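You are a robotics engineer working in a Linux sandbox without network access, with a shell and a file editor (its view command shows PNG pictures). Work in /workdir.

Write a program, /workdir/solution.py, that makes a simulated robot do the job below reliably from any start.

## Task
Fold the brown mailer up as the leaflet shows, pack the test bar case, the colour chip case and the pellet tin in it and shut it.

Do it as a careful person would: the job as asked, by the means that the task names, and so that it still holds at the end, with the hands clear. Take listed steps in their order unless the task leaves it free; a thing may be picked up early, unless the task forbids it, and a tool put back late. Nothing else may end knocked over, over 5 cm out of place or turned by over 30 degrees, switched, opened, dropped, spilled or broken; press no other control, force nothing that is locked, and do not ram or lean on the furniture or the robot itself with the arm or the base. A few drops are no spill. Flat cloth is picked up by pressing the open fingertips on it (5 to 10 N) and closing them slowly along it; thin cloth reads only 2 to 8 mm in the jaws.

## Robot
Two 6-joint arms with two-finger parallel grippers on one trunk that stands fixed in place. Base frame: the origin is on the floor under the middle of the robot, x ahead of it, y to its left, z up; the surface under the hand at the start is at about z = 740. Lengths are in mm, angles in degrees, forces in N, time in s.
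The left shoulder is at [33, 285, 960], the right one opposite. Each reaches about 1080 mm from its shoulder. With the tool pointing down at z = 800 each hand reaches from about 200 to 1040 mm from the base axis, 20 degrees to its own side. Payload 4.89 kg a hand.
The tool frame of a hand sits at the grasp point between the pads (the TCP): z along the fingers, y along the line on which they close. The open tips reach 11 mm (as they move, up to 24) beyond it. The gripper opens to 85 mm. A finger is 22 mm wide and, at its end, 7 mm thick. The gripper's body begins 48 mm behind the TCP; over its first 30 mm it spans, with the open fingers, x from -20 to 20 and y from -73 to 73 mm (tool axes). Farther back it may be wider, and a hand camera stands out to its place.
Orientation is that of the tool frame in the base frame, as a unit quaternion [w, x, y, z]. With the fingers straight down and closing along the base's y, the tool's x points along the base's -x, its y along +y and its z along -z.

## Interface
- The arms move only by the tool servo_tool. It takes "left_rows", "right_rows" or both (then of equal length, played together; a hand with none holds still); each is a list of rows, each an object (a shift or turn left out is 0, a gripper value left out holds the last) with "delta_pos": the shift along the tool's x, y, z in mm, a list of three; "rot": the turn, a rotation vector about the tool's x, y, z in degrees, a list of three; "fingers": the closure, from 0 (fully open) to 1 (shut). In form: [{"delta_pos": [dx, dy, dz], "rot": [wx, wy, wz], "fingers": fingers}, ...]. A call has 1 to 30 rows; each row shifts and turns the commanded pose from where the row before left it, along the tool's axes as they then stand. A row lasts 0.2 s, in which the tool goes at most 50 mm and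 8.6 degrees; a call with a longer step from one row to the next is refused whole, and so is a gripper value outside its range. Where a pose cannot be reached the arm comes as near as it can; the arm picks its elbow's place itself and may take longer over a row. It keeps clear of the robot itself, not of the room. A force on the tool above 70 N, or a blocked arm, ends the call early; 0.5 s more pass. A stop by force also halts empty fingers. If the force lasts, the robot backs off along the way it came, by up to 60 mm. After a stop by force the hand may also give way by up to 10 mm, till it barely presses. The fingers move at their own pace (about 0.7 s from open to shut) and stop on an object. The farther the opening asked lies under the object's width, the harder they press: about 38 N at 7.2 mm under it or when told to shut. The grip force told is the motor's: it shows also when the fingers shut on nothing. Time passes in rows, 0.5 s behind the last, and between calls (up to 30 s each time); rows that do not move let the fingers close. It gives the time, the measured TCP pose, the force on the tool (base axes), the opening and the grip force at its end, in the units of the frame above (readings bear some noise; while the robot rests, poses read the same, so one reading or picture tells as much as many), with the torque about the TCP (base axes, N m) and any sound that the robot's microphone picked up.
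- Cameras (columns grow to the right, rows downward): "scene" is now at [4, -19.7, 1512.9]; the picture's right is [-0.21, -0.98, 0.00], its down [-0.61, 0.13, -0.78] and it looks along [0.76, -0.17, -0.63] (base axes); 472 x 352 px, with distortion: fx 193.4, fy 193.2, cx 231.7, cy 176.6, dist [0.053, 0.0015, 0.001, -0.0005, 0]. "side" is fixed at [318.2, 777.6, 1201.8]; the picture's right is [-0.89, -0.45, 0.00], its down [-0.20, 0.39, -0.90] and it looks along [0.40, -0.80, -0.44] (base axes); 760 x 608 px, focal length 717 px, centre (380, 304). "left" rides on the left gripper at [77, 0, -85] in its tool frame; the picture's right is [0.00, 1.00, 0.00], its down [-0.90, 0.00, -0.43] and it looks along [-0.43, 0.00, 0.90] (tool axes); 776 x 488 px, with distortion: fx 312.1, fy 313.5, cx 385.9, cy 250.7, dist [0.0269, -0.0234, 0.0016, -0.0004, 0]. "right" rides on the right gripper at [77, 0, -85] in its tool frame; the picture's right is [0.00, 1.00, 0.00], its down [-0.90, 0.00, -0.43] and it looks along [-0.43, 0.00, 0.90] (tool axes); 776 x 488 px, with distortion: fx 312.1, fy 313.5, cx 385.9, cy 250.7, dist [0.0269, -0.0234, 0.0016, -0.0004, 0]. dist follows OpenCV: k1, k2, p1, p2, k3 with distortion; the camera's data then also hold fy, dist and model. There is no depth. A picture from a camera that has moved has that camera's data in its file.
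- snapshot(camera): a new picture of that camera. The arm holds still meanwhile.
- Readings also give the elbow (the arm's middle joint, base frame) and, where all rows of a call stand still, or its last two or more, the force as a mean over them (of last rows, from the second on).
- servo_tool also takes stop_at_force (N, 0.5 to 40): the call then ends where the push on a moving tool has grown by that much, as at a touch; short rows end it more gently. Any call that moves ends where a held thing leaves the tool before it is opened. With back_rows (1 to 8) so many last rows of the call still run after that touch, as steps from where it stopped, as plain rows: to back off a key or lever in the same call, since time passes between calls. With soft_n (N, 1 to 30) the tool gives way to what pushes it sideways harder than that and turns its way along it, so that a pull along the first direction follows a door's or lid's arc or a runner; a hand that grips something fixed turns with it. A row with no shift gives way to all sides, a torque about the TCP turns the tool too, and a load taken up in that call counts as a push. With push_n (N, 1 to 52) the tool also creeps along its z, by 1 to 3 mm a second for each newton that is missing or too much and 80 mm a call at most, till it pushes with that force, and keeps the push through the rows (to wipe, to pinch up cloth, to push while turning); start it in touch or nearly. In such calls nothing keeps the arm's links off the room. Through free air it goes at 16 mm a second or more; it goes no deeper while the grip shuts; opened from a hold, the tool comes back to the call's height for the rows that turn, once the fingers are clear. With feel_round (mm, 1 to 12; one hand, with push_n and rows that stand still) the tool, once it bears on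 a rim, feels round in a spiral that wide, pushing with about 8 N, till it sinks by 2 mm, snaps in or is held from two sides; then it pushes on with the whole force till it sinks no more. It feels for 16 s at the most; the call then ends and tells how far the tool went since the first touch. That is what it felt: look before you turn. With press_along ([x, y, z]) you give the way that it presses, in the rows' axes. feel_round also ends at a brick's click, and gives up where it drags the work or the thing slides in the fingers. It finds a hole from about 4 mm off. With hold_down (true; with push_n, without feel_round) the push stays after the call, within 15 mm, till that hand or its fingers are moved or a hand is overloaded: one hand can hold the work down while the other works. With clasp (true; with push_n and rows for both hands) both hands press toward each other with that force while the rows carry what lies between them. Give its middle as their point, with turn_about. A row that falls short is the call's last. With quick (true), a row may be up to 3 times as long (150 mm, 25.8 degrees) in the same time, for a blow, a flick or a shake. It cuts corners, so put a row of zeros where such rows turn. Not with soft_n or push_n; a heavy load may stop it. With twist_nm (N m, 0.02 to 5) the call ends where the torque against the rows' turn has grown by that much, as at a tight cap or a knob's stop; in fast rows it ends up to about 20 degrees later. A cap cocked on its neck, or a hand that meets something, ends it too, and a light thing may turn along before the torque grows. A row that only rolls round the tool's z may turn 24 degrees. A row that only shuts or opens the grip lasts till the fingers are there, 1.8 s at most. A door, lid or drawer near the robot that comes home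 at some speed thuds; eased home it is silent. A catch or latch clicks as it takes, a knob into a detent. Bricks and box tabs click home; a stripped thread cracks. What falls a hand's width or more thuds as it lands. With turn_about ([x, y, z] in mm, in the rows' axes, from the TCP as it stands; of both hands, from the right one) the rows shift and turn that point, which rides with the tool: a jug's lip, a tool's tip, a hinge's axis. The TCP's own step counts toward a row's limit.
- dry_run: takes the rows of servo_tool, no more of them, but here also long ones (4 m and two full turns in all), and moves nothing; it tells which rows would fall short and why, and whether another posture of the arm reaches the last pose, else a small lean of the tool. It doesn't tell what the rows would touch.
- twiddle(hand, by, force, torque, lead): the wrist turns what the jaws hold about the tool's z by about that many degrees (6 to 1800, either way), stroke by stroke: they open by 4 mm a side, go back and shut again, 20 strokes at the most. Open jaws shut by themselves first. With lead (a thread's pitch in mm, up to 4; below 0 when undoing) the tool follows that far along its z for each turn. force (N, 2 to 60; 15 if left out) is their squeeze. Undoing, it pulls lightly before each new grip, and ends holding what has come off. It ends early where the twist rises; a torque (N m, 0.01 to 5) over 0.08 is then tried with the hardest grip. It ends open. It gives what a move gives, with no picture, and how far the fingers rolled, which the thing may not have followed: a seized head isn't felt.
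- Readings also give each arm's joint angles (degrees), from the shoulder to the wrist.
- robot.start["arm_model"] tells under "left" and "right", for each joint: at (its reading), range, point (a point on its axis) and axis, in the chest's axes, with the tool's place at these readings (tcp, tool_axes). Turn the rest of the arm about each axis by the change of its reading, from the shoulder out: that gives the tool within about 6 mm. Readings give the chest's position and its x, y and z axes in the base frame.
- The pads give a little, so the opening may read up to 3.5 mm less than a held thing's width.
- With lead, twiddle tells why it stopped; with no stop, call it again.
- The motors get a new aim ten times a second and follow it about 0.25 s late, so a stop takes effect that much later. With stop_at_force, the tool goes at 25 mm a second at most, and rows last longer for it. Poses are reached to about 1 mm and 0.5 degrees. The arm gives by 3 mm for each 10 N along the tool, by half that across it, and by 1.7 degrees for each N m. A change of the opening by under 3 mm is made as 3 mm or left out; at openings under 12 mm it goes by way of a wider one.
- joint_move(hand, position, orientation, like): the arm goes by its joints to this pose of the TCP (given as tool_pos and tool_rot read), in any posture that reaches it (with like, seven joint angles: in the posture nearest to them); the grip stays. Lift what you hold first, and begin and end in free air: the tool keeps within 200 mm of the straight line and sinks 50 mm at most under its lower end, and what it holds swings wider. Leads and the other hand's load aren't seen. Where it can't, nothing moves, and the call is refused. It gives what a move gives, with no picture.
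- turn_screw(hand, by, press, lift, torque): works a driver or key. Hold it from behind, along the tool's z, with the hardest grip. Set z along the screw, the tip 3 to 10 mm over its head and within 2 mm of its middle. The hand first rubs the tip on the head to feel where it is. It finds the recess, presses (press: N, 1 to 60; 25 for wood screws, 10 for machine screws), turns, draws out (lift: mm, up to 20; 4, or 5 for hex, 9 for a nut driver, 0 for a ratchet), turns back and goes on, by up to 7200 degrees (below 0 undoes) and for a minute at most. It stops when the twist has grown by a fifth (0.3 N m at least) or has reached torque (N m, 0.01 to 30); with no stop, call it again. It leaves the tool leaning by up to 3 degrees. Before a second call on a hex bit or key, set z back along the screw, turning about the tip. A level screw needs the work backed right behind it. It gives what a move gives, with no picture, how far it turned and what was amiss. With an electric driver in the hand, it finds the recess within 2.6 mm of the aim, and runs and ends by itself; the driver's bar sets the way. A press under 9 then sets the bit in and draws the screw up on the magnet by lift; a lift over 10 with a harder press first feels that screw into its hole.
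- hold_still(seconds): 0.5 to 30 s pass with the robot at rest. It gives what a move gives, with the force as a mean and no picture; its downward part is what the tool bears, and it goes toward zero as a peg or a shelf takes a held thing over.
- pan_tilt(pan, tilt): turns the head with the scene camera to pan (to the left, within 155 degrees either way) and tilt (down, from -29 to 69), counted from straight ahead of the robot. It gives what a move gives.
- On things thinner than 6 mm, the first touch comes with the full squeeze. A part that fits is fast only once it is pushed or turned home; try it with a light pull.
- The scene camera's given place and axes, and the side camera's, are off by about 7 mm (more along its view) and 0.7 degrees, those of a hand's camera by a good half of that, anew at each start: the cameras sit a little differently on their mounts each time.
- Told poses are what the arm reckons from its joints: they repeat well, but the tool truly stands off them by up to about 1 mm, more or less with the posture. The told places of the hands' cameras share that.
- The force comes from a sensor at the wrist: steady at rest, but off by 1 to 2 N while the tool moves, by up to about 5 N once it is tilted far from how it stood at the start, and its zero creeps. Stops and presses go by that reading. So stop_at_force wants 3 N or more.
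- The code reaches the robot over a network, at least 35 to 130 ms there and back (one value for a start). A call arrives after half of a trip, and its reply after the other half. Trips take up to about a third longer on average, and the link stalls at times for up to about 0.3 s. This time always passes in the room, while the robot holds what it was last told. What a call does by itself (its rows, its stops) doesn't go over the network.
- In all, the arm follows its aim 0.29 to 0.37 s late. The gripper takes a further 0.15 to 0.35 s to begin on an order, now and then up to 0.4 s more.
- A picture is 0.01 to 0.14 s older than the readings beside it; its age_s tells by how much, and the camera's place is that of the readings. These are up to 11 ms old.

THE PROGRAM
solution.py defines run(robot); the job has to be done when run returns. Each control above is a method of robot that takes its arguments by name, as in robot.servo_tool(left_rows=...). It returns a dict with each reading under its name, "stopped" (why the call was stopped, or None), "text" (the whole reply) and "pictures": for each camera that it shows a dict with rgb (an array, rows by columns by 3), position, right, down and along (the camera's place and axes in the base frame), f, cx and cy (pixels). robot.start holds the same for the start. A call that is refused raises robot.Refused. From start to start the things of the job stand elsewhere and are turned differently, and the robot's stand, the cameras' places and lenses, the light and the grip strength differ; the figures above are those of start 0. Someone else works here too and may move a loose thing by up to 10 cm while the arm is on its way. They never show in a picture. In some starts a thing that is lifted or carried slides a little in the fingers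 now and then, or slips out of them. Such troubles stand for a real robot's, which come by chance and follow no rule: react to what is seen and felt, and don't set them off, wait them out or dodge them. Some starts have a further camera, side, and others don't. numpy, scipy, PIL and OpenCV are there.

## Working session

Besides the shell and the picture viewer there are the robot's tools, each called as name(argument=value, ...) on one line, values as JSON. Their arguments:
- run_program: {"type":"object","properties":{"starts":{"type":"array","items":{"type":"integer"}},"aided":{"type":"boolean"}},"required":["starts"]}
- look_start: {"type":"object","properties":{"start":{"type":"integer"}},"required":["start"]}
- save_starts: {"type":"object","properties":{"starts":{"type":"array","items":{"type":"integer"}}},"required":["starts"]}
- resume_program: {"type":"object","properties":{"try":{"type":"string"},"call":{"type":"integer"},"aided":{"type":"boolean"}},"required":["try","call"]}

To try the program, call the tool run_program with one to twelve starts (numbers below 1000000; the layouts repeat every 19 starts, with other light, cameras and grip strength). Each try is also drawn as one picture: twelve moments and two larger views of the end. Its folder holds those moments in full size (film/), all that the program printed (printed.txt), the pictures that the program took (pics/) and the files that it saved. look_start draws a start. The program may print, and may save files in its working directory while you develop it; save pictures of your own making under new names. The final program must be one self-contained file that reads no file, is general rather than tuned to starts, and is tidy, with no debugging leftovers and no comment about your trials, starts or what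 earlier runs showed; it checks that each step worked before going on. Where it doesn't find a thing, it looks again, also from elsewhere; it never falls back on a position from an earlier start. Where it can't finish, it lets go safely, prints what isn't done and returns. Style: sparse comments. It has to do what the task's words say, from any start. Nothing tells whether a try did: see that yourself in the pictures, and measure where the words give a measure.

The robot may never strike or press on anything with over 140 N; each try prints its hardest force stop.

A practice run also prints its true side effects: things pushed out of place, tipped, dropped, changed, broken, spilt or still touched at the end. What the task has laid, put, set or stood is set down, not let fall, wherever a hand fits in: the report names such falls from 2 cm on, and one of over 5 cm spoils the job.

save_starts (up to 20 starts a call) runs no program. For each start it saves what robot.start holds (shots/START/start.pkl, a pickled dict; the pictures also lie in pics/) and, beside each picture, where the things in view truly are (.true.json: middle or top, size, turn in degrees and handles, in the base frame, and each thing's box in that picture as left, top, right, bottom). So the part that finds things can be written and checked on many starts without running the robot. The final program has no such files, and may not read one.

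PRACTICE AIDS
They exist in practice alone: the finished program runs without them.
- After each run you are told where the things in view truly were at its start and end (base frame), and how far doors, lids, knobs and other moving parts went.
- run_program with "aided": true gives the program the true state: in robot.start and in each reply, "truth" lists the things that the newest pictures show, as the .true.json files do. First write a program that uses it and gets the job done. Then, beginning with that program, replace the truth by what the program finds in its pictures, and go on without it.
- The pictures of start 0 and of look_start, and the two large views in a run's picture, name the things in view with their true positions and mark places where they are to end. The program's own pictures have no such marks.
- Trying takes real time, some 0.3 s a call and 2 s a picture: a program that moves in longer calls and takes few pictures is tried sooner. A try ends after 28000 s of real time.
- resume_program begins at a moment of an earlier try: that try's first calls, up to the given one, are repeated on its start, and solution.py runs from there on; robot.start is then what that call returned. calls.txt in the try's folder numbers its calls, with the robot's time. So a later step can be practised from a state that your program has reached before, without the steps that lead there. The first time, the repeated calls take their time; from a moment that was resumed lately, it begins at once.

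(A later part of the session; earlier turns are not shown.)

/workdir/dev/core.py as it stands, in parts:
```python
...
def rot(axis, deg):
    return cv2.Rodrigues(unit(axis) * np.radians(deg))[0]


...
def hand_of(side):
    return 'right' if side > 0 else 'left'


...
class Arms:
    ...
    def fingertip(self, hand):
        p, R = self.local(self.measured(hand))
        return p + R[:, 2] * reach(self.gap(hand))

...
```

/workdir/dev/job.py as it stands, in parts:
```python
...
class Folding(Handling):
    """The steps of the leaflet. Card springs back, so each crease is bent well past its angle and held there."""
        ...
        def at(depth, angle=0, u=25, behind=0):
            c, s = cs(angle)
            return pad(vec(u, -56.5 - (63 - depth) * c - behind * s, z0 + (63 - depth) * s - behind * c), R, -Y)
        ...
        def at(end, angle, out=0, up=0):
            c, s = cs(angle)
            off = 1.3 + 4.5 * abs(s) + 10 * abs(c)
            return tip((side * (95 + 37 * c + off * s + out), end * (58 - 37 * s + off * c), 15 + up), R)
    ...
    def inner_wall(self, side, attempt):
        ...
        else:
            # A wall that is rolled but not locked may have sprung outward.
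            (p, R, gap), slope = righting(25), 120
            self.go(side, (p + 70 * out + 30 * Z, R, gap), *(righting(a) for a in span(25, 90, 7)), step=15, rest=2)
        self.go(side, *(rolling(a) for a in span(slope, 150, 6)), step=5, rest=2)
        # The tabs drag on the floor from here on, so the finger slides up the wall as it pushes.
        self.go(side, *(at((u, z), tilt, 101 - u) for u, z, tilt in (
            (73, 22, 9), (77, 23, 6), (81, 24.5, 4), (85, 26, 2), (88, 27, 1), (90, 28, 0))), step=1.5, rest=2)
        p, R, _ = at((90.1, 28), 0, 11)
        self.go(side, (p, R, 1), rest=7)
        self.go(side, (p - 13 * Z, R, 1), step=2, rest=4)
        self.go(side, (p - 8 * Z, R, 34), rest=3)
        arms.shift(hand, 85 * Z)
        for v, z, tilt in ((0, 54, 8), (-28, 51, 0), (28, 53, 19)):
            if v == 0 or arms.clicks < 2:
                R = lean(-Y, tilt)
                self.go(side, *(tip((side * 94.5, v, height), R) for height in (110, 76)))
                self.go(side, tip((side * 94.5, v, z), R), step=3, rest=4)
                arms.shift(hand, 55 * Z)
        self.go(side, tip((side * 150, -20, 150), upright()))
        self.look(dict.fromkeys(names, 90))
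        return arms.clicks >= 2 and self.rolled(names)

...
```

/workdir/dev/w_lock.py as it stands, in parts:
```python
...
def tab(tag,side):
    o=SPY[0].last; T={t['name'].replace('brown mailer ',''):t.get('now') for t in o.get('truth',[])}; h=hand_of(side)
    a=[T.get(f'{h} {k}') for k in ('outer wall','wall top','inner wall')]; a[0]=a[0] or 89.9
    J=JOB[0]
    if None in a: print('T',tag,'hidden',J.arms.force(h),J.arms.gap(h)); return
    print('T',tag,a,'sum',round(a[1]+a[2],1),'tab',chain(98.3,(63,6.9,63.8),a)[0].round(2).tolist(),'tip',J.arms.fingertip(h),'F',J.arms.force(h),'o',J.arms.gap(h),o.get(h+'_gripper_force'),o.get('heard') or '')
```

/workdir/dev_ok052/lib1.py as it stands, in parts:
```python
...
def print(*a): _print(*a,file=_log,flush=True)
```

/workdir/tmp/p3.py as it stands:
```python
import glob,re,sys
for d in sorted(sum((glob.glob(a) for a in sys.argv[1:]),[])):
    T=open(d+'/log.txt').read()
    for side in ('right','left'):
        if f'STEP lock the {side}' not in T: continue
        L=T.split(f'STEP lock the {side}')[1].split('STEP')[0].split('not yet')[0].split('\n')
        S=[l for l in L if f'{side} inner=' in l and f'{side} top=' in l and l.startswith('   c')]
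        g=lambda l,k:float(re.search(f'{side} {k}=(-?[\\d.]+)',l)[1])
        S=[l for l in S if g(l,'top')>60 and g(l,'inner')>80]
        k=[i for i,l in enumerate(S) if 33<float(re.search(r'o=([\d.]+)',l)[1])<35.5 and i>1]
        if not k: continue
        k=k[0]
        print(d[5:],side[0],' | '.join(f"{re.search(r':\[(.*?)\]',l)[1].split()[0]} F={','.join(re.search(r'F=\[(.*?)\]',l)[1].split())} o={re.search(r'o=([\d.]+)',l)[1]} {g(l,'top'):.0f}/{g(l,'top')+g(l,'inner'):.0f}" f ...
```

```bash
cd /workdir && ls runs | tail -25 && grep '^T' runs/054*/log.txt | cut -c1-170
```

```text
048_start63
048_start64
048_start65
048_start66
048_start68
048_start69
048_start70
048_start74
049_start69
050_start69
051_start66
052_start101
052_start102
052_start103
052_start104
052_start105
052_start106
052_start107
052_start108
052_start109
052_start110
052_start111
052_start112
053_start110
054_start110
T swept [89.7, 69.6, 107.3] sum 176.9 tab [88.39, 3.05] tip [ 95.6 -13.1  26.8] F [-0.7  2.  -2.3] o 11.6 3.0 
T pinch [90.0, 70.0, 110.1] sum 180.1 tab [91.93, 2.86] tip [ 96.4 -13.5  27.1] F [ 1.8  2.  -0.5] o 9.2 32.8 
T open13 [89.9, 69.3, 109.5] sum 178.8 tab [90.51, 2.97] tip [ 96.4 -13.8  27.4] F [-0.2 -0.8 -0.1] o 13.3 0.0 
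T  pinch [90.0, 70.6, 109.5] sum 180.1 tab [91.9, 2.79] tip [ 96.5 -13.4  27. ] F [ 0.1 -0.5  0.4] o 9.2 43.8 
T  up [90.0, 70.5, 109.6] sum 180.1 tab [91.91, 2.8] tip [ 96.5 -13.7  27.1] F [ 1.7  3.4 -9. ] o 9.2 43.2 
T  open [89.8, 71.1, 107.9] sum 179.0 tab [90.66, 2.77] tip [ 96.3 -14.1  28.2] F [-0.2  0.  -0.8] o 34.1 0.0 
T RESET [89.8, 71.3, 107.7] sum 179.0 tab [90.66, 2.75] tip [ 95.  -14.1  29.2] F [0.9 0.2 0. ] o 34.1 0.1 
T a hard [90.1, 72.1, 108.0] sum 180.1 tab [91.84, 2.61] tip [ 96.2 -14.1  27.7] F [2.3 1.1 0.1] o 9.6 43.8 
T a open [89.8, 72.3, 106.7] sum 179.0 tab [90.62, 2.63] tip [ 95.2 -14.5  28. ] F [ 0.5 -0.1 -0.4] o 20.0 0.0 
T  pinch [90.2, 72.8, 107.3] sum 180.1 tab [91.82, 2.52] tip [ 96.3 -14.2  27.3] F [ 1.9 -0.6  0.8] o 9.2 43.5 
T  up [90.1, 72.7, 107.5] sum 180.2 tab [91.93, 2.54] tip [ 96.4 -14.1  27.4] F [  2.1   0.6 -11.9] o 9.2 43.6 
T  open [89.8, 72.6, 106.4] sum 179.0 tab [90.61, 2.6] tip [ 96.2 -14.   28.3] F [-0.1 -0.6 -0.4] o 34.1 0.1 
T RESET [89.8, 72.6, 106.4] sum 179.0 tab [90.61, 2.6] tip [ 95.2 -13.7  29.1] F [-0.2 -0.   0.2] o 34.1 0.0 
T b 7 [90.2, 73.4, 106.7] sum 180.1 tab [91.79, 2.45] tip [ 96.3 -14.4  27.5] F [ 2.  -0.8 -0. ] o 9.6 11.2 
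T b down [90.3, 73.4, 106.7] sum 180.1 tab [91.79, 2.44] tip [ 96.2 -14.3  27.5] F [ 3.3 -3.5  7.8] o 9.6 10.7 
T b open [89.7, 73.7, 105.4] sum 179.1 tab [90.68, 2.48] tip [ 95.4 -13.7  27.7] F [ 0.   0.1 -0.1] o 19.6 0.1 
T  pinch [90.0, 74.5, 105.8] sum 180.3 tab [91.99, 2.34] tip [ 96.5 -14.4  28.1] F [ 2.6 -0.8  1. ] o 9.6 43.8 
T  up [90.0, 74.2, 106.0] sum 180.2 tab [91.88, 2.38] tip [ 96.5 -14.4  28.2] F [ 2.2  2.9 -9.5] o 9.6 43.6 
T  open [89.7, 74.1, 105.0] sum 179.1 tab [90.67, 2.44] tip [ 96.5 -14.6  29.6] F [ 0.3 -0.4 -0.3] o 34.1 0.1 
T RESET [89.7, 74.1, 105.0] sum 179.1 tab [90.67, 2.44] tip [ 95.4 -13.8  29.1] F [0.4 0.1 0.2] o 34.1 0.2 
T c 13 [89.7, 74.1, 105.0] sum 179.1 tab [90.67, 2.44] tip [ 95.4 -14.5  27.5] F [-0.1  0.1 -0.1] o 13.3 0.1 
T c yaw4 [89.7, 74.2, 105.0] sum 179.2 tab [90.78, 2.42] tip [ 95.5 -13.8  27.6] F [ 0.  -0.4  0.1] o 13.3 0.1 
T c yaw7 [89.7, 74.2, 105.0] sum 179.2 tab [90.78, 2.42] tip [ 95.9 -13.9  27.7] F [ 1.4 -1.   0.8] o 13.3 0.9 
T c yaw10 [90.3, 74.7, 104.8] sum 179.5 tab [91.08, 2.29] tip [ 95.9 -14.3  27.8] F [ 2.5 -2.1  1.4] o 14.0 2.4 
T c yaw13 [90.3, 75.3, 104.9] sum 180.2 tab [91.84, 2.22] tip [ 96.2 -14.3  27.7] F [ 3.3 -1.1 -0.2] o 14.8 4.7 
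T c yaw10 [90.3, 76.7, 102.8] sum 179.5 tab [91.02, 2.05] tip [ 95.9 -13.9  27.8] F [ 2.2 -0.2  0.9] o 14.0 2.4 
T c yaw7 [90.1, 76.7, 102.5] sum 179.2 tab [90.69, 2.08] tip [ 95.6 -13.9  28. ] F [ 2.5  1.1 -0.6] o 13.7 1.6 
T c yaw4 [89.7, 76.7, 102.4] sum 179.1 tab [90.59, 2.14] tip [ 95.6 -14.3  28.5] F [ 0.  -0.4 -0.3] o 13.3 0.4 
T c yaw0 [89.7, 76.7, 102.4] sum 179.1 tab [90.59, 2.14] tip [ 95.6 -13.9  28.3] F [ 0.3 -0.1 -0.2] o 13.3 0.0 
T  pinch [90.0, 77.2, 103.1] sum 180.3 tab [91.91, 2.03] tip [ 96.3 -14.4  27.8] F [ 2.4 -0.7  0.4] o 9.6 43.6 
T  up [90.0, 76.9, 103.4] sum 180.3 tab [91.91, 2.06] tip [ 96.4 -14.4  27.8] F [ 2.   1.8 -9.9] o 9.6 44.1 
T  open [89.7, 76.8, 102.4] sum 179.2 tab [90.7, 2.12] tip [ 96.3 -14.2  28.8] F [ 0.1 -0.4 -0.3] o 34.1 0.1 
T RESET [89.7, 76.8, 102.4] sum 179.2 tab [90.7, 2.12] tip [ 95.5 -13.7  29.4] F [-0.3 -0.3 -0.5] o 34.1 0.0 
T a hard [90.1, 77.1, 103.2] sum 180.3 tab [91.91, 2.03] tip [ 96.4 -14.4  27.8] F [ 1.8 -0.2  0.6] o 9.2 43.8 
T a open [89.7, 77.0, 102.2] sum 179.2 tab [90.69, 2.1] tip [ 95.2 -13.7  28.5] F [ 1.1 -0.4  0. ] o 20.0 0.1 
T  pinch [90.0, 77.5, 102.8] sum 180.3 tab [91.9, 1.99] tip [ 96.6 -13.8  28.1] F [ 2.3 -0.3  0.6] o 9.6 44.0 
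T  up [89.9, 77.4, 102.9] sum 180.3 tab [91.9, 2.02] tip [ 96.6 -14.   28.1] F [ 2.3  1.4 -4.5] o 9.6 44.3 
T  open [89.7, 77.3, 101.9] sum 179.2 tab [90.68, 2.06] tip [ 96.6 -14.4  29.3] F [ 0.1  0.4 -0.2] o 34.1 0.1 
T RESET [89.7, 77.3, 101.9] sum 179.2 tab [90.68, 2.06] tip [ 95.5 -13.6  29.1] F [-0.2  0.1  0.5] o 34.1 0.0 
T b 7 [90.0, 78.0, 102.3] sum 180.3 tab [91.88, 1.94] tip [ 96.3 -14.3  28.4] F [ 2.  -1.2  1. ] o 9.6 10.5 
T b down [90.2, 78.0, 102.3] sum 180.3 tab [91.88, 1.91] tip [ 96.2 -14.2  28.3] F [ 3.8 -4.  10.3] o 9.6 10.4 
T b open [89.6, 77.9, 101.3] sum 179.2 tab [90.67, 2.01] tip [ 95.  -14.   28.2] F [ 0.4 -0.   0.3] o 20.0 0.0 
T  pinch [90.2, 77.9, 102.5] sum 180.4 tab [92.0, 1.93] tip [ 96.6 -14.5  28.6] F [ 2.6 -1.4  1.6] o 9.6 43.7 
T  up [90.1, 77.7, 102.7] sum 180.4 tab [92.0, 1.96] tip [ 96.6 -14.5  28.7] F [ 2.6 -0.6 -6.9] o 9.6 43.9 
T  open [89.7, 77.3, 101.9] sum 179.2 tab [90.68, 2.06] tip [ 96.5 -14.5  30.2] F [ 0.  -0.5 -0. ] o 34.1 0.1 
T RESET [89.7, 77.3, 101.9] sum 179.2 tab [90.68, 2.06] tip [ 95.4 -14.4  29. ] F [0.3 0.  0.3] o 34.1 0.1 
T c 13 [89.7, 77.3, 101.9] sum 179.2 tab [90.68, 2.06] tip [ 95.4 -14.   28.6] F [ 0.2 -0.   0.1] o 13.3 0.1 
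T c yaw4 [89.7, 77.3, 101.9] sum 179.2 tab [90.68, 2.06] tip [ 95.6 -14.   28.1] F [ 0.7 -0.8 -0.1] o 13.3 0.3 
T c yaw7 [90.0, 77.2, 102.0] sum 179.2 tab [90.68, 2.03] tip [ 95.8 -14.2  28.2] F [ 2.9 -0.8 -0.6] o 13.7 1.8 
T c yaw10 [90.0, 77.6, 102.2] sum 179.8 tab [91.34, 1.98] tip [ 96.5 -14.   28. ] F [ 1.8 -1.4  1. ] o 14.0 2.0 
T c yaw13 [90.3, 77.7, 102.6] sum 180.3 tab [91.89, 1.94] tip [ 96.4 -14.3  28. ] F [ 3.3 -1.3  0.6] o 14.8 7.3 
T c yaw10 [90.3, 77.9, 102.3] sum 180.2 tab [91.77, 1.91] tip [ 96.4 -13.7  28.1] F [2.6 1.1 0.7] o 13.7 3.0 
T c yaw7 [90.3, 77.9, 101.3] sum 179.2 tab [90.66, 1.91] tip [ 96.  -13.4  28. ] F [2.7 0.8 0.7] o 13.3 0.6 
T c yaw4 [90.3, 77.9, 101.3] sum 179.2 tab [90.66, 1.91] tip [ 95.5 -13.4  27.9] F [1.9 1.1 1. ] o 13.3 1.3 
T c yaw0 [89.6, 77.9, 101.3] sum 179.2 tab [90.67, 2.01] tip [ 95.5 -14.   27.6] F [-0.3 -0.  -0.3] o 12.7 0.0 
```

```bash
cd /workdir && python3 tmp/p3.py 'runs/04[5-9]*' 'runs/05[0-3]*' | cut -c1-170
```

```text
046_start38 r 97. F=1.9,2.,-3.4 o=9.8 71/180 | 97. F=1.9,-1.5,12. o=9.8 80/180 | 80/180 2
046_start38 l -95.9 F=0.8,-1.,-7.2 o=9.4 70/180 | -95.8 F=-1.3,-5.4,9.9 o=9.8 77/180 | 78/180 2
046_start39 r 95.8 F=-0.1,-0.5,-0.6 o=9.6 80/180 | 95.6 F=1.5,-0.7,8.1 o=9.6 80/180 | 81/180 2
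046_start39 l -96.8 F=-3.3,-1.4,-7.3 o=10.5 69/178 | -97. F=-3.8,-3.1,9.4 o=9.6 80/181 | 80/180 2
046_start40 r 96.3 F=3.,1.4,-3.1 o=9.3 70/180 | 96.1 F=4.,-2.6,12.8 o=9.6 78/180 | 79/179 2
046_start40 l -95.9 F=-1.9,1.2,-1.9 o=9.3 71/181 | -95.7 F=-2.8,-2.8,12.5 o=9.6 80/180 | 80/179 2
046_start41 r 97.4 F=2.6,-0.,-6.4 o=9.4 70/180 | 97.1 F=4.4,-4.6,10.8 o=9.4 78/180 | 78/179 2
046_start41 l -97. F=-3.9,-3.2,0.5 o=9.4 73/180 | -96.8 F=-5.1,-3.4,9.8 o=9.4 80/181 | 80/180 2
046_start42 r 96.4 F=2.8,-1.2,-4.9 o=10.8 69/177 | 96.6 F=3.8,-2.,7.7 o=10.4 69/178 | 69/178 0
046_start42 l -94. F=5.,2.,-3.4 o=9.6 71/180 | -94.2 F=2.5,0.5,5.9 o=9.6 80/180 | 80/179 2
046_start43 r 96.5 F=3.1,-0.9,3.1 o=9.7 79/181 | 96.3 F=5.2,-5.3,19.3 o=9.7 80/181 | 80/179 2
046_start43 l -95.9 F=0.3,2.9,0.1 o=9.7 80/180 | -95.8 F=-1.6,-1.7,16.1 o=9.7 80/180 | 80/179 2
046_start48 r 95.1 F=-2.9,3.5,0.3 o=9.2 71/181 | 95. F=1.9,-1.1,18.4 o=9.2 72/180 | 74/180 2
046_start48 l -96.1 F=-3.4,-2.2,1.5 o=9.7 80/180 | -96.1 F=-3.,-5.7,17.5 o=9.7 80/180 | 80/179 2
046_start49 r 95.9 F=2.2,1.2,-5.2 o=9.4 70/180 | 95.6 F=4.3,-3.1,11.4 o=9.7 80/180 | 80/179 2
046_start49 l -96.4 F=-0.3,2.8,-7.8 o=9.7 70/180 | -96.3 F=-1.9,-0.9,7.9 o=9.7 80/180 | 80/179 2
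046_start50 r 95.6 F=2.4,-1.7,-7.4 o=9.2 71/181 | 95.6 F=3.1,-6.1,10.1 o=9.2 71/180 | 74/179 2
046_start50 l -95.5 F=0.,-1.5,0. o=9.6 71/180 | -95.5 F=-1.6,-4.9,14. o=9.6 72/180 | 74/179 2
046_start52 r 97.4 F=8.1,-2.7,2.9 o=9.3 70/180 | 97.3 F=8.,-6.4,19.3 o=9.3 74/181 | 74/179 2
046_start52 l -96.2 F=-5.1,1.5,-5. o=9.6 70/180 | -96.3 F=-4.3,-0.5,11.6 o=9.6 73/181 | 75/179 2
046_start56 r 96.6 F=3.,-1.2,-4.2 o=9.6 69/180 | 96.4 F=3.9,-3.4,11.5 o=9.6 72/180 | 73/179 2
046_start56 l -95.6 F=3.,1.1,-1.9 o=9.6 72/180 | -95.7 F=2.4,-3.2,13.1 o=9.6 80/180 | 80/179 2
046_start57 r 96.6 F=1.4,3.,-3.9 o=9.2 71/181 | 96.5 F=2.8,-1.,11. o=9.5 80/180 | 80/179 2
046_start57 l -95.3 F=0.6,2.1,-1.5 o=9.2 71/180 | -95.2 F=-0.7,-0.7,10.7 o=9.5 81/181 | 81/180 2
047_start42 r 96.8 F=3.,-2.6,-2.8 o=9.6 69/180 | 96.6 F=3.7,-4.7,12.5 o=9.6 74/181 | 74/179 2
047_start42 l -94.8 F=-1.7,0.9,-5.9 o=9.6 70/180 | -94.8 F=-2.6,-3.6,13.2 o=9.6 70/180 | 75/179 2
048_start59 r 95.1 F=0.4,0.9,-0.4 o=9.2 71/180 | 95.1 F=1.7,-3.9,26.2 o=9.5 81/180 | 81/180 2
048_start59 l -96.6 F=2.5,2.2,-7.4 o=9.5 73/180 | -96.3 F=-2.1,-4.3,21.4 o=9.5 81/180 | 81/179 2
048_start60 r 96.2 F=6.7,-0.1,-1.8 o=9.2 69/180 | 96. F=10.4,-8.6,27. o=9.2 69/180 | 69/178 0
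048_start60 l -95.7 F=-3.2,-1.,-5.7 o=9.2 70/180 | -95.7 F=-4.6,-5.9,25.3 o=9.6 72/180 | 75/179 2
048_start61 r 97.1 F=5.7,-1.1,-6.4 o=9.7 70/180 | 97. F=6.6,-6.5,23.8 o=9.7 70/180 | 74/180 2
048_start61 l -97. F=-3.2,-1.8,-5.1 o=9.1 69/180 | -97. F=-5.6,-6.,21. o=9.7 80/181 | 80/180 2
048_start62 r 96.4 F=1.9,-1.8,-5.1 o=9.3 69/180 | 96.1 F=4.8,-7.4,22.5 o=9.6 80/181 | 80/180 2
048_start62 l -95.9 F=-2.,2.2,-3.9 o=9.3 70/181 | -95.7 F=-5.9,-6.3,26.4 o=9.6 71/181 | 74/179 2
048_start63 r 95.2 F=1.2,-0.7,-4.5 o=9.5 70/180 | 95.1 F=1.8,-3.5,18.9 o=9.5 80/180 | 80/180 2
048_start63 l -96. F=-1.1,-2.2,-3.6 o=9.5 70/180 | -96.1 F=-3.9,-5.7,19.1 o=9.5 81/181 | 81/180 2
048_start64 r 95.7 F=0.1,-1.9,-0.7 o=9.1 71/180 | 95.4 F=3.6,-8.8,26.2 o=9.6 80/180 | 80/179 2
048_start64 l -96. F=-1.2,-1.8,2.3 o=9.6 80/180 | -96. F=-3.,-6.3,28.7 o=9.6 80/180 | 80/179 2
048_start65 r 93.2 F=-6.2,0.1,-0.1 o=9.5 79/181 | 93.2 F=-1.8,-8.7,28.1 o=9.5 80/181 | 81/179 2
048_start65 l -96.5 F=-3.2,-0.7,1.8 o=9.5 69/180 | -96.5 F=-6.9,-9.3,31.4 o=9.5 70/180 | 69/178 0
048_start66 r 95.8 F=-1.5,-2.8,-0.4 o=9.1 70/180 | 95.4 F=1.8,-5.9,25.4 o=9.5 81/180 | 81/180 2
048_start66 l -97.5 F=-7.1,-3.,1.5 o=9.5 80/180 | -97.5 F=-10.7,-12.,33.7 o=9.5 80/180 | 80/179 2
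048_start68 r 96.8 F=2.9,-0.5,-7.7 o=9.4 70/181 | 96.6 F=6.1,-7.,25.3 o=9.4 70/180 | 73/179 2
048_start68 l -95.7 F=-1.5,3.5,-4.2 o=9.7 70/180 | -95.4 F=-5.8,-6.6,26.9 o=9.7 71/180 | 75/179 2
048_start69 r 96.3 F=2.1,1.,1.1 o=9.6 77/181 | 96. F=6.4,-7.7,31.3 o=9.6 78/180 | 78/179 2
048_start69 l -96.3 F=-2.2,-1.1,-3.6 o=9.2 72/180 | -96.1 F=-3.6,-5.1,25.4 o=9.2 72/180 | 76/179 2
048_start70 r 95.8 F=2.5,-0.,-4.9 o=9.2 70/180 | 95.5 F=5.7,-8.4,26.9 o=9.2 71/180 | 74/179 2
048_start70 l -95.5 F=0.9,-0.,1.7 o=9.5 80/180 | -95.1 F=-2.5,-9.,29.9 o=9.5 81/181 | 81/179 2
048_start74 r 96.1 F=1.2,2.9,-0.4 o=9.2 70/180 | 96. F=2.5,-6.1,28.5 o=9.2 71/180 | 74/179 2
048_start74 l -96.6 F=-7.7,-0.3,-2.1 o=9.2 69/180 | -96.5 F=-11.3,-5.2,27.5 o=9.6 70/180 | 75/179 2Traceback (most recent call last):
  File "/workdir/tmp/p3.py", line 3, in <module>
    T=open(d+'/log.txt').read()
      ~~~~^^^^^^^^^^^^^^
FileNotFoundError: [Errno 2] No such file or directory: 'runs/052_start101/log.txt'
```

```bash
cd /workdir && python3 - <<'E'
s=open('dev/job.py').read()
old="""        p, R, _ = at((90.1, 28), 0, 11)
        self.go(side, (p, R, 1), rest=7)
"""
new="""        p, R, _ = at((90.1, 28), 0, 11)
        # Each pinch and twist works the tabs a little deeper into their slots.
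        for twist in (12, -12) * (1 + attempt // 2):
            self.go(side, (p, R, 1), rest=7)
            self.go(side, (p, R, 13), rest=4)
            self.go(side, (p, rot(Z, side * twist) @ R, 13), (p, R, 13), turn=1.5)
        self.go(side, (p, R, 1), rest=7)
"""
assert old in s
open('dev/job.py','w').write(s.replace(old,new))
E
cat > dev/w_exp2.py <<'E'
_iw=Folding.inner_wall
def exp(self,side,attempt):
    old=self.go
    def go(s,*way,**o):
        r=old(s,*way,**o)
        if s==side and abs(abs(self.arms.fingertip(hand_of(side))[0])-95)<8: tab(f'g{way[-1][2]:.0f} n{len(way)}',side)
        return r
    self.go=go
    try: r=_iw(self,side,attempt)
    finally: del self.go
    print('RESULT',r,self.arms.clicks)
    raise SystemExit
Folding.inner_wall=exp
E
./B from=053_start110:'lock the right' with=w_lock with=w_exp2
```

```text
lock the right inner wall call 272
```

resume_program(try="053_start110", call=272, aided=true)

```text
start 110: the program ran to its end; ended at 708 s after 21 calls; force stops 0; side effects: parcel is still touched; picture: runs/055_start110/film.png
truly, at the start (base frame, mm): brown mailer middle [829.0, -73.0, 741.0], turned 50.0 degrees; test bar case middle [802.0, 292.0, 749.0], turned -46.0 degrees; brown mailer inside top [826.0, -70.0, 743.0], turned 50.0 degrees; colour chip case middle [599.0, 282.0, 748.0], turned 46.0 degrees; pellet tin middle [780.0, -471.0, 749.0], turned -166.0 degrees; brown mailer left lid wing middle [625.0, -44.0, 741.0], turned to 0.0 degrees (shut 90.0, open 0.0); brown mailer left back ear middle [686.0, -108.0, 741.0], turned to 0.0 degrees (shut 90.0, open 0.0); brown mailer left inner wall middle [701.0, -224.0, 741.0], turned to 0.0 degrees (shut 90.0, open 0.0); brown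 mailer left wall top middle [723.0, -198.0, 741.0], turned to 0.0 degrees (shut 90.0, open 0.0); brown mailer tuck flap middle [633.0, 94.0, 741.0], turned to -0.0 degrees (shut 90.0, open 0.0); brown mailer left outer wall middle [745.0, -172.0, 741.0], turned to -0.0 degrees (shut 90.0, open 0.0); brown mailer right lid wing middle [767.0, 125.0, 741.0], turned to 0.0 degrees (shut 90.0, open 0.0); brown mailer lid middle [696.0, 40.0, 741.0], turned to -0.0 degrees (shut 90.0, open 0.0); brown mailer back wall middle [762.0, -16.0, 741.0], turned to -0.0 degrees (shut 90.0, open 0.0); brown mailer left front ear middle [818.0, -220.0, 741.0], turned to -0.0 degrees (shut 90.0, open 0.0); brown mailer right back ear middle [841.0, 75.0, 741.0], turned to 0.0 degrees (shut 90.0, open 0.0)
truly, at the end (base frame, mm): brown mailer middle [637.0, -3.0, 741.0], turned -90.0 degrees; test bar case middle [798.0, 378.0, 749.0], turned -45.0 degrees; brown mailer inside top [641.0, -3.0, 743.0], turned -90.0 degrees; colour chip case middle [596.0, 378.0, 748.0], turned 46.0 degrees; pellet tin middle [780.0, -471.0, 749.0], turned -166.0 degrees; brown mailer front wall middle [580.0, -3.0, 773.0], turned to 88.1 degrees (shut 90.0, open 0.0); brown mailer left front ear middle [605.0, 94.0, 772.0], turned to 86.1 degrees (shut 90.0, open 0.0); brown mailer left back ear middle [670.0, 92.0, 772.0], turned to 87.9 degrees (shut 90.0, open 0.0); brown mailer back wall middle [695.0, -4.0, 773.0], turned to 88.0 degrees (shut 90.0, open 0.0); brown mailer left outer wall middle [638.0, 118.0, 764.0], turned to 44.2 degrees (shut 90.0, open 0.0); brown mailer left wall top middle [638.0, 143.0, 788.0], turned to 1.2 degrees (shut 90.0, open 0.0); brown mailer lid middle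 [698.0, -4.0, 859.0], turned to -0.1 degrees (shut 90.0, open 0.0); brown mailer right inner wall middle [637.0, -95.0, 773.0], turned to 86.3 degrees (shut 90.0, open 0.0); brown mailer right front ear middle [604.0, -98.0, 772.0], turned to 89.5 degrees (shut 90.0, open 0.0); brown mailer right outer wall middle [637.0, -102.0, 773.0], turned to 89.6 degrees (shut 90.0, open 0.0); brown mailer right wall top middle [637.0, -98.0, 804.0], turned to 93.0 degrees (shut 90.0, open 0.0)
truly, parts that move: brown mailer left lid wing turns from 90 (shut) to 0 (open) degrees: 0 at the start, 0 to 0 on the way, 0 at the end; brown mailer left back ear turns from 90 (shut) to 0 (open) degrees: 0 at the start, 0 to 87.9 on the way, 87.9 at the end; brown mailer left inner wall turns from 90 (shut) to 0 (open) degrees: 0 at the start, 0 to 19.1 on the way, 19.1 at the end; brown mailer left wall top turns from 90 (shut) to 0 (open) degrees: 0 at the start, 0 to 1.3 on the way, 1.2 at the end; brown mailer tuck flap turns from 90 (shut) to 0 (open) degrees: -0 at the start, -0 to -0 on the way, -0 at the end; brown mailer left outer wall turns from 90 (shut) to 0 (open) degrees: -0 at the start, -0 to 44.2 on the way, 44.2 at the end; brown mailer right lid wing turns from 90 (shut) to 0 (open) degrees: 0 at the start, 0 to 0.1 on the way, 0.1 at the end; brown mailer lid turns from 90 (shut) to 0 (open) degrees: -0 at the start, -0.1 to -0 on the way, -0.1 at the end
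```

```bash
cd /workdir && grep -E '^T|RESULT|SOUND|STOP' runs/055*/log.txt | cut -c1-170; ./B from=048_start60:'lock the right' with=w_lock with=w_exp2
```

```text
T g11 n6 [89.8, 69.6, 107.7] sum 177.3 tab [88.83, 3.01] tip [ 95.7 -13.6  26.6] F [-0.4  0.7 -4.6] o 11.2 3.3 
T g1 n1 [90.0, 70.4, 109.7] sum 180.1 tab [91.91, 2.81] tip [ 96.3 -13.6  26.7] F [-1.  -1.8 -1.8] o 9.2 35.6 
T g13 n1 [89.9, 69.4, 109.3] sum 178.7 tab [90.4, 2.96] tip [ 96.3 -13.8  27.2] F [-0.5 -0.3 -0.5] o 13.3 0.1 
T g13 n2 [89.8, 72.7, 106.4] sum 179.1 tab [90.71, 2.59] tip [ 96.2 -13.3  27.2] F [-0.1 -0.3  0.2] o 12.3 0.1 
T g1 n1 [90.0, 73.1, 107.1] sum 180.2 tab [91.92, 2.51] tip [ 96.4 -13.8  26.8] F [ 0.  -1.3  0.4] o 9.2 43.5 
T g13 n1 [89.8, 73.2, 105.9] sum 179.1 tab [90.7, 2.53] tip [ 96.3 -13.9  27.1] F [-0.  -0.6 -0.1] o 13.3 0.1 
T g13 n2 [89.7, 74.5, 104.6] sum 179.1 tab [90.65, 2.39] tip [ 96.3 -13.8  27. ] F [-0.3 -0.5 -0.2] o 13.3 0.2 
T g1 n1 [90.0, 74.8, 105.5] sum 180.3 tab [91.98, 2.31] tip [ 96.5 -13.6  26.7] F [ 0.6 -0.8  0.7] o 9.2 43.8 
T g1 n1 [90.1, 75.0, 105.3] sum 180.3 tab [91.97, 2.28] tip [ 96.5 -13.3  26.8] F [ 3.  -6.1 27.7] o 9.2 43.7 
T g34 n1 [89.7, 75.1, 104.0] sum 179.1 tab [90.64, 2.32] tip [ 96.6 -13.9  19.9] F [-0.2 -0.1  0.4] o 34.1 0.0 
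T g0 n2 [89.7, 75.1, 104.0] sum 179.1 tab [90.64, 2.32] tip [95.1 -0.2 75.1] F [-0.4 -0.   0.3] o 0.0 33.8 
  SOUND 289 click, click
T g0 n1 [90.0, 94.2, 86.2] sum 180.4 tab [91.86, -0.0] tip [93.7  0.6 66.2] F [-0.5 -3.5 28.3] o 0.0 33.9 click, click
RESULT True 2
lock the right inner wall call 190
```

resume_program(try="048_start60", call=190, aided=true)

```text
start 60: the program ran to its end; ended at 557 s after 21 calls; force stops 0; side effects: parcel is still touched; picture: runs/056_start60/film.png
truly, at the start (base frame, mm): brown mailer middle [554.0, -22.0, 741.0], turned -89.0 degrees; test bar case middle [461.0, 320.0, 749.0], turned 12.0 degrees; brown mailer inside top [558.0, -22.0, 743.0], turned -89.0 degrees; colour chip case middle [763.0, 309.0, 748.0], turned -124.0 degrees; pellet tin middle [725.0, -374.0, 749.0], turned 35.0 degrees; brown mailer left inner wall middle [551.0, 177.0, 741.0], turned to 0.0 degrees (shut 90.0, open 0.0); brown mailer left wall top middle [552.0, 143.0, 741.0], turned to 0.0 degrees (shut 90.0, open 0.0); brown mailer right inner wall middle [557.0, -221.0, 741.0], turned to 0.0 degrees (shut 90.0, open 0.0); brown mailer right wall top middle [557.0, -187.0, 741.0], turned to 0.0 degrees (shut 90.0, open 0.0); brown mailer left outer wall middle [552.0, 108.0, 741.0], turned to -0.0 degrees (shut 90.0, open 0.0); brown mailer right outer wall middle [556.0, -152.0, 741.0], turned to -0.0 degrees (shut 90.0, open 0.0); brown mailer right back ear middle [643.0, -140.0, 741.0], turned to 0.0 degrees (shut 90.0, open 0.0); brown mailer left back ear middle [639.0, 99.0, 741.0], turned to 0.0 degrees (shut 90.0, open 0.0); brown mailer left front ear middle [466.0, 97.0, 741.0], turned to -0.0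 degrees (shut 90.0, open 0.0); brown mailer right front ear middle [470.0, -143.0, 741.0], turned to -0.0 degrees (shut 90.0, open 0.0); brown mailer right lid wing middle [731.0, -129.0, 741.0], turned to 0.0 degrees (shut 90.0, open 0.0)
truly, at the end (base frame, mm): brown mailer middle [551.0, -9.0, 741.0], turned -90.0 degrees; test bar case middle [469.0, 380.0, 749.0], turned 12.0 degrees; brown mailer inside top [555.0, -9.0, 743.0], turned -90.0 degrees; colour chip case middle [763.0, 309.0, 748.0], turned -124.0 degrees; pellet tin middle [725.0, -374.0, 749.0], turned 35.0 degrees; brown mailer front wall middle [494.0, -8.0, 773.0], turned to 88.1 degrees (shut 90.0, open 0.0); brown mailer left front ear middle [519.0, 87.0, 772.0], turned to 87.5 degrees (shut 90.0, open 0.0); brown mailer back wall middle [609.0, -9.0, 773.0], turned to 88.1 degrees (shut 90.0, open 0.0); brown mailer left back ear middle [584.0, 87.0, 772.0], turned to 88.2 degrees (shut 90.0, open 0.0); brown mailer left outer wall middle [552.0, 112.0, 764.0], turned to 45.9 degrees (shut 90.0, open 0.0); brown mailer left wall top middle [552.0, 136.0, 789.0], turned to 1.2 degrees (shut 90.0, open 0.0); brown mailer lid middle [612.0, -9.0, 859.0], turned to -0.1 degrees (shut 90.0, open 0.0); brown mailer right inner wall middle [551.0, -100.0, 773.0], turned to 86.5 degrees (shut 90.0, open 0.0); brown mailer right front ear middle [518.0, -104.0, 772.0], turned to 89.5 degrees (shut 90.0, open 0.0); brown mailer right outer wall middle [551.0, -107.0, 773.0], turned to 89.6 degrees (shut 90.0, open 0.0); brown mailer right wall top middle [551.0, -104.0, 804.0], turned to 92.8 degrees (shut 90.0, open 0.0)
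truly, parts that move: brown mailer left inner wall turns from 90 (shut) to 0 (open) degrees: 0 at the start, 0 to 37.7 on the way, 20 at the end; brown mailer left wall top turns from 90 (shut) to 0 (open) degrees: 0 at the start, -1.4 to 8.3 on the way, 1.2 at the end; brown mailer right inner wall turns from 90 (shut) to 0 (open) degrees: 0 at the start, 0 to 111.2 on the way, 86.5 at the end; brown mailer right wall top turns from 90 (shut) to 0 (open) degrees: 0 at the start, -0.2 to 96.7 on the way, 92.8 at the end; brown mailer left outer wall turns from 90 (shut) to 0 (open) degrees: -0 at the start, -0 to 90.4 on the way, 45.9 at the end; brown mailer right outer wall turns from 90 (shut) to 0 (open) degrees: -0 at the start, -0 to 90.4 on the way, 89.6 at the end; brown mailer right back ear turns from 90 (shut) to 0 (open) degrees: 0 at the start, -50.9 to 146 on the way, 89.5 at the end; brown mailer left back ear turns from 90 (shut) to 0 (open) degrees: 0 at the start, -50.9 to 150.5 on the way, 88.2 at the end
```

```bash
cd /workdir && grep -E '^T|RESULT|SOUND|STOP' runs/056*/log.txt | cut -c1-170; ./B from=048_start65:'lock the left' with=w_lock with=w_exp2
```

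```text
T g11 n6 [89.8, 69.7, 106.2] sum 175.9 tab [87.27, 3.1] tip [ 95.  -14.5  25. ] F [ 4.5  2.3 -6.2] o 12.4 7.9 
T g1 n1 [90.0, 69.3, 110.8] sum 180.1 tab [91.96, 2.94] tip [ 96.6 -14.4  25.2] F [ 5.4  2.2 -6.6] o 9.2 40.1 
T g13 n1 [89.9, 69.4, 109.3] sum 178.7 tab [90.4, 2.96] tip [ 96.4 -14.5  25.2] F [ 0.5  0.2 -0.2] o 13.2 0.0 
T g13 n2 [89.5, 70.5, 103.2] sum 173.7 tab [84.81, 3.31] tip [ 94.7 -14.2  28.1] F [ 0.8 -0.2 -0.4] o 13.6 1.5 
T g1 n1 [90.2, 68.8, 111.2] sum 180.0 tab [91.86, 2.97] tip [ 96.5 -14.2  28.2] F [4.4 1.9 1.2] o 9.2 41.7 
T g13 n1 [89.6, 70.4, 104.8] sum 175.2 tab [86.47, 3.12] tip [ 95.7 -13.6  29. ] F [-1.8  1.   0.5] o 13.2 1.6 
T g13 n2 [89.5, 69.6, 103.9] sum 173.5 tab [84.63, 3.43] tip [ 94.8 -14.4  28.3] F [ 1.1 -1.1 -0.8] o 13.6 1.5 
T g1 n1 [90.3, 69.8, 110.3] sum 180.1 tab [91.93, 2.85] tip [ 96.4 -14.2  28.6] F [5.5 0.4 1.2] o 9.2 27.4 
  SOUND 203 click, click
T g1 n1 [90.4, 79.6, 100.8] sum 180.4 tab [91.96, 1.7] tip [ 96.1 -14.   27.2] F [ 9.1 -6.1 30.7] o 9.6 28.9 click, click
T g34 n1 [89.6, 79.5, 99.7] sum 179.2 tab [90.63, 1.82] tip [ 93.9 -14.5  21. ] F [1.4 0.3 2.5] o 34.4 0.0 
T g0 n2 [89.6, 79.5, 99.7] sum 179.2 tab [90.63, 1.82] tip [93.9 -0.2 75.6] F [1.  0.7 1.1] o 0.0 30.1 
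T g0 n1 [90.4, 94.0, 86.4] sum 180.4 tab [91.87, -0.02] tip [92.4 -0.2 66. ] F [ 1.4 -2.6 27.2] o 0.0 32.1 
RESULT True 2
lock the left inner wall call 257
```

```bash
cd /workdir && python3 - <<'E'
s=open('dev/job.py').read()
a=s.index("        # Each pinch and twist works")
b=s.index("        self.go(side, (p - 8 * Z, R, 34), rest=3)")
new="""        # A hard pinch brings the tabs over their slots; only a light one lets the wall slide down into them.
        self.go(side, (p, R, 1), rest=7)
        self.go(side, (p - 10 * Z, R, 1), step=2, rest=2)
        self.go(side, (p - 10 * Z, R, 6.5), rest=5)
        self.go(side, (p - 16 * Z, R, 6.5), step=2, rest=3)
"""
s=s[:a]+new+s[b:]
s=s.replace("self.go(side, (p - 8 * Z, R, 34), rest=3)","self.go(side, (p - 12 * Z, R, 34), rest=3)")
open('dev/job.py','w').write(s)
E
./B from=048_start60:'lock the right' with=w_lock with=w_exp2
```

```text
lock the right inner wall call 190
```

resume_program(try="048_start60", call=190, aided=true)

```text
start 60: the program ran to its end; ended at 541 s after 18 calls; force stops 0; side effects: parcel is still touched; picture: runs/057_start60/film.png
truly, at the start (base frame, mm): brown mailer middle [554.0, -22.0, 741.0], turned -89.0 degrees; test bar case middle [461.0, 320.0, 749.0], turned 12.0 degrees; brown mailer inside top [558.0, -22.0, 743.0], turned -89.0 degrees; colour chip case middle [763.0, 309.0, 748.0], turned -124.0 degrees; pellet tin middle [725.0, -374.0, 749.0], turned 35.0 degrees; brown mailer left inner wall middle [551.0, 177.0, 741.0], turned to 0.0 degrees (shut 90.0, open 0.0); brown mailer left wall top middle [552.0, 143.0, 741.0], turned to 0.0 degrees (shut 90.0, open 0.0); brown mailer right inner wall middle [557.0, -221.0, 741.0],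 turned to 0.0 degrees (shut 90.0, open 0.0); brown mailer right wall top middle [557.0, -187.0, 741.0], turned to 0.0 degrees (shut 90.0, open 0.0); brown mailer left outer wall middle [552.0, 108.0, 741.0], turned to -0.0 degrees (shut 90.0, open 0.0); brown mailer right outer wall middle [556.0, -152.0, 741.0], turned to -0.0 degrees (shut 90.0, open 0.0); brown mailer right back ear middle [643.0, -140.0, 741.0], turned to 0.0 degrees (shut 90.0, open 0.0); brown mailer left back ear middle [639.0, 99.0, 741.0], turned to 0.0 degrees (shut 90.0, open 0.0); brown mailer left front ear middle [466.0, 97.0, 741.0], turned to -0.0 degrees (shut 90.0, open 0.0); brown mailer right front ear middle [470.0, -143.0, 741.0], turned to -0.0 degrees (shut 90.0, open 0.0); brown mailer right lid wing middle [731.0, -129.0, 741.0], turned to 0.0 degrees (shut 90.0, open 0.0)
truly, at the end (base frame, mm): brown mailer middle [551.0, -9.0, 741.0], turned -90.0 degrees; test bar case middle [469.0, 380.0, 749.0], turned 12.0 degrees; brown mailer inside top [555.0, -9.0, 743.0], turned -90.0 degrees; colour chip case middle [763.0, 309.0, 748.0], turned -124.0 degrees; pellet tin middle [725.0, -374.0, 749.0], turned 35.0 degrees; brown mailer front wall middle [494.0, -8.0, 773.0], turned to 88.1 degrees (shut 90.0, open 0.0); brown mailer left front ear middle [519.0, 87.0, 772.0], turned to 87.5 degrees (shut 90.0, open 0.0); brown mailer back wall middle [609.0, -9.0, 773.0], turned to 88.0 degrees (shut 90.0, open 0.0); brown mailer left back ear middle [584.0, 87.0, 772.0], turned to 88.2 degrees (shut 90.0, open 0.0); brown mailer left outer wall middle [552.0, 112.0, 764.0], turned to 45.9 degrees (shut 90.0, open 0.0); brown mailer left wall top middle [552.0, 136.0,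 789.0], turned to 1.3 degrees (shut 90.0, open 0.0); brown mailer lid middle [612.0, -9.0, 859.0], turned to -0.1 degrees (shut 90.0, open 0.0); brown mailer right inner wall middle [551.0, -100.0, 773.0], turned to 85.8 degrees (shut 90.0, open 0.0); brown mailer right front ear middle [518.0, -104.0, 772.0], turned to 89.5 degrees (shut 90.0, open 0.0); brown mailer right outer wall middle [551.0, -107.0, 773.0], turned to 89.6 degrees (shut 90.0, open 0.0); brown mailer right wall top middle [551.0, -104.0, 804.0], turned to 93.6 degrees (shut 90.0, open 0.0)
truly, parts that move: brown mailer left inner wall turns from 90 (shut) to 0 (open) degrees: 0 at the start, 0 to 20 on the way, 20 at the end; brown mailer left wall top turns from 90 (shut) to 0 (open) degrees: 0 at the start, 0 to 1.3 on the way, 1.3 at the end; brown mailer right inner wall turns from 90 (shut) to 0 (open) degrees: 0 at the start, 0 to 110.5 on the way, 85.8 at the end; brown mailer right wall top turns from 90 (shut) to 0 (open) degrees: 0 at the start, 0 to 96.5 on the way, 93.6 at the end; brown mailer left outer wall turns from 90 (shut) to 0 (open) degrees: -0 at the start, -0 to 45.9 on the way, 45.9 at the end; brown mailer right outer wall turns from 90 (shut) to 0 (open) degrees: -0 at the start, -0 to 90.3 on the way, 89.6 at the end; brown mailer right back ear turns from 90 (shut) to 0 (open) degrees: 0 at the start, 0 to 89.9 on the way, 89.5 at the end; brown mailer left back ear turns from 90 (shut) to 0 (open) degrees: 0 at the start, 0 to 88.2 on the way, 88.2 at the end
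```

```bash
cd /workdir && grep -E '^T|RESULT|SOUND|STOP' runs/057*/log.txt | cut -c1-170; ./B from=053_start110:'lock the right' with=w_lock with=w_exp2
```

```text
  !! STOP 195 stopped in row 12 (right hand): the held thing left the tool; the commanded pose is now the measured one
T g11 n6 [89.8, 69.5, 108.1] sum 177.6 tab [89.17, 3.0] tip [ 95.5 -13.8  28.7] F [ 4.1 -0.9  2.1] o 11.2 2.0 
T g1 n1 [90.2, 69.6, 110.5] sum 180.1 tab [91.94, 2.88] tip [ 96.4 -14.   28.6] F [3.8 1.5 2.1] o 9.2 41.9 
T g1 n1 [90.3, 69.7, 110.3] sum 180.0 tab [91.82, 2.86] tip [ 96.3 -14.   28.5] F [ 7.2 -4.4 26.4] o 9.2 41.5 
T g6 n1 [90.0, 70.0, 110.0] sum 180.0 tab [91.82, 2.86] tip [ 96.5 -13.9  28.5] F [ 1.5 -1.2  2.6] o 9.2 10.7 
  SOUND 200 click, click
T g6 n1 [90.3, 80.5, 99.8] sum 180.3 tab [91.83, 1.61] tip [ 96.2 -12.6  19.1] F [ 6.  -2.  18.6] o 9.6 13.6 click, click
T g34 n1 [89.6, 80.3, 99.0] sum 179.3 tab [90.72, 1.72] tip [ 95.1 -13.9  16.9] F [1.1 0.6 0.9] o 33.6 0.0 
T g0 n2 [89.6, 80.3, 99.0] sum 179.3 tab [90.72, 1.72] tip [93.8 -0.3 75.2] F [0.9 0.2 0.6] o 0.0 33.7 
T g0 n1 [89.7, 94.7, 85.7] sum 180.4 tab [91.86, -0.03] tip [92.7  0.1 66. ] F [ 0.4 -2.4 27.1] o 0.0 31.8 
RESULT True 2
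lock the right inner wall call 272
```

resume_program(try="053_start110", call=272, aided=true)

```text
start 110: the program ran to its end; ended at 694 s after 17 calls; force stops 0; side effects: parcel is still touched; picture: runs/058_start110/film.png
truly, at the start (base frame, mm): brown mailer middle [829.0, -73.0, 741.0], turned 50.0 degrees; test bar case middle [802.0, 292.0, 749.0], turned -46.0 degrees; brown mailer inside top [826.0, -70.0, 743.0], turned 50.0 degrees; colour chip case middle [599.0, 282.0, 748.0], turned 46.0 degrees; pellet tin middle [780.0, -471.0, 749.0], turned -166.0 degrees; brown mailer left lid wing middle [625.0, -44.0, 741.0], turned to 0.0 degrees (shut 90.0, open 0.0); brown mailer left back ear middle [686.0, -108.0, 741.0], turned to 0.0 degrees (shut 90.0, open 0.0); brown mailer left inner wall middle [701.0, -224.0, 741.0], turned to 0.0 degrees (shut 90.0, open 0.0); brown mailer left wall top middle [723.0, -198.0, 741.0], turned to 0.0 degrees (shut 90.0, open 0.0); brown mailer tuck flap middle [633.0, 94.0, 741.0], turned to -0.0 degrees (shut 90.0, open 0.0); brown mailer left outer wall middle [745.0, -172.0, 741.0], turned to -0.0 degrees (shut 90.0, open 0.0); brown mailer right lid wing middle [767.0, 125.0, 741.0], turned to 0.0 degrees (shut 90.0, open 0.0); brown mailer lid middle [696.0, 40.0, 741.0], turned to -0.0 degrees (shut 90.0, open 0.0); brown mailer back wall middle [762.0, -16.0, 741.0], turned to -0.0 degrees (shut 90.0, open 0.0); brown mailer left front ear middle [818.0, -220.0, 741.0], turned to -0.0 degrees (shut 90.0, open 0.0); brown mailer right back ear middle [841.0, 75.0, 741.0], turned to 0.0 degrees (shut 90.0, open 0.0)
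truly, at the end (base frame, mm): brown mailer middle [637.0, -3.0, 741.0], turned -90.0 degrees; test bar case middle [798.0, 378.0, 749.0], turned -45.0 degrees; brown mailer inside top [641.0, -3.0, 743.0], turned -90.0 degrees; colour chip case middle [596.0, 378.0, 748.0], turned 46.0 degrees; pellet tin middle [780.0, -471.0, 749.0], turned -166.0 degrees; brown mailer front wall middle [580.0, -3.0, 773.0], turned to 88.1 degrees (shut 90.0, open 0.0); brown mailer left front ear middle [605.0, 94.0, 772.0], turned to 86.2 degrees (shut 90.0, open 0.0); brown mailer left back ear middle [670.0, 93.0, 772.0], turned to 87.9 degrees (shut 90.0, open 0.0); brown mailer back wall middle [695.0, -3.0, 773.0], turned to 88.0 degrees (shut 90.0, open 0.0); brown mailer left outer wall middle [638.0, 118.0, 764.0], turned to 44.2 degrees (shut 90.0, open 0.0); brown mailer left wall top middle [638.0, 143.0, 788.0], turned to 1.2 degrees (shut 90.0, open 0.0); brown mailer lid middle [698.0, -3.0, 859.0], turned to -0.1 degrees (shut 90.0, open 0.0); brown mailer right inner wall middle [636.0, -94.0, 773.0], turned to 86.7 degrees (shut 90.0, open 0.0); brown mailer right front ear middle [604.0, -98.0, 772.0], turned to 89.5 degrees (shut 90.0, open 0.0); brown mailer right outer wall middle [636.0, -102.0, 773.0], turned to 89.6 degrees (shut 90.0, open 0.0); brown mailer right wall top middle [636.0, -98.0, 804.0], turned to 92.7 degrees (shut 90.0, open 0.0)
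truly, parts that move: brown mailer left lid wing turns from 90 (shut) to 0 (open) degrees: 0 at the start, 0 to 0 on the way, 0 at the end; brown mailer left back ear turns from 90 (shut) to 0 (open) degrees: 0 at the start, 0 to 87.9 on the way, 87.9 at the end; brown mailer left inner wall turns from 90 (shut) to 0 (open) degrees: 0 at the start, 0 to 19.1 on the way, 19.1 at the end; brown mailer left wall top turns from 90 (shut) to 0 (open) degrees: 0 at the start, 0 to 1.3 on the way, 1.2 at the end; brown mailer tuck flap turns from 90 (shut) to 0 (open) degrees: -0 at the start, -0 to -0 on the way, -0 at the end; brown mailer left outer wall turns from 90 (shut) to 0 (open) degrees: -0 at the start, -0 to 44.2 on the way, 44.2 at the end; brown mailer right lid wing turns from 90 (shut) to 0 (open) degrees: 0 at the start, 0 to 0.1 on the way, 0.1 at the end; brown mailer lid turns from 90 (shut) to 0 (open) degrees: -0 at the start, -0.1 to -0 on the way, -0.1 at the end
```

```bash
cd /workdir && grep -E '^T|RESULT|SOUND|STOP' runs/058*/log.txt | cut -c1-170; ./B from=048_start65:'lock the left' with=w_lock with=w_exp2
```

```text
T g11 n6 [89.9, 69.4, 109.1] sum 178.5 tab [90.17, 2.96] tip [ 95.7 -13.3  26.6] F [-0.6  0.1 -3.9] o 10.4 2.6 
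T g1 n1 [90.0, 70.7, 109.4] sum 180.1 tab [91.9, 2.78] tip [ 96.2 -13.4  26.7] F [ 1.3  2.1 -2.1] o 9.2 33.1 
T g1 n1 [90.1, 70.7, 109.4] sum 180.1 tab [91.9, 2.77] tip [ 96.1 -13.4  26.7] F [ 2.7 -3.3 20.1] o 9.2 32.8 
T g6 n1 [90.0, 70.8, 109.3] sum 180.1 tab [91.9, 2.77] tip [ 96.2 -13.3  26.7] F [ 0.3 -1.8  0.9] o 9.2 33.3 
T g6 n1 [90.2, 71.8, 108.3] sum 180.1 tab [91.85, 2.63] tip [ 96.1 -13.2  26.5] F [ 3.2 -7.9 33.6] o 9.2 33.3 
T g34 n1 [89.8, 73.4, 105.7] sum 179.1 tab [90.69, 2.51] tip [ 96.  -14.   16.2] F [-0.1 -0.4  1.5] o 34.1 0.1 
T g0 n2 [89.8, 73.4, 105.7] sum 179.1 tab [90.69, 2.51] tip [95.1 -0.  75.5] F [ 0.2 -0.5  0. ] o 0.0 32.9 
  SOUND 285 click, click
T g0 n1 [89.7, 93.7, 86.7] sum 180.4 tab [91.85, 0.09] tip [94.2  0.6 66.3] F [-0.9 -3.8 27.4] o 0.0 33.5 click, click
RESULT True 2
lock the left inner wall call 257
```

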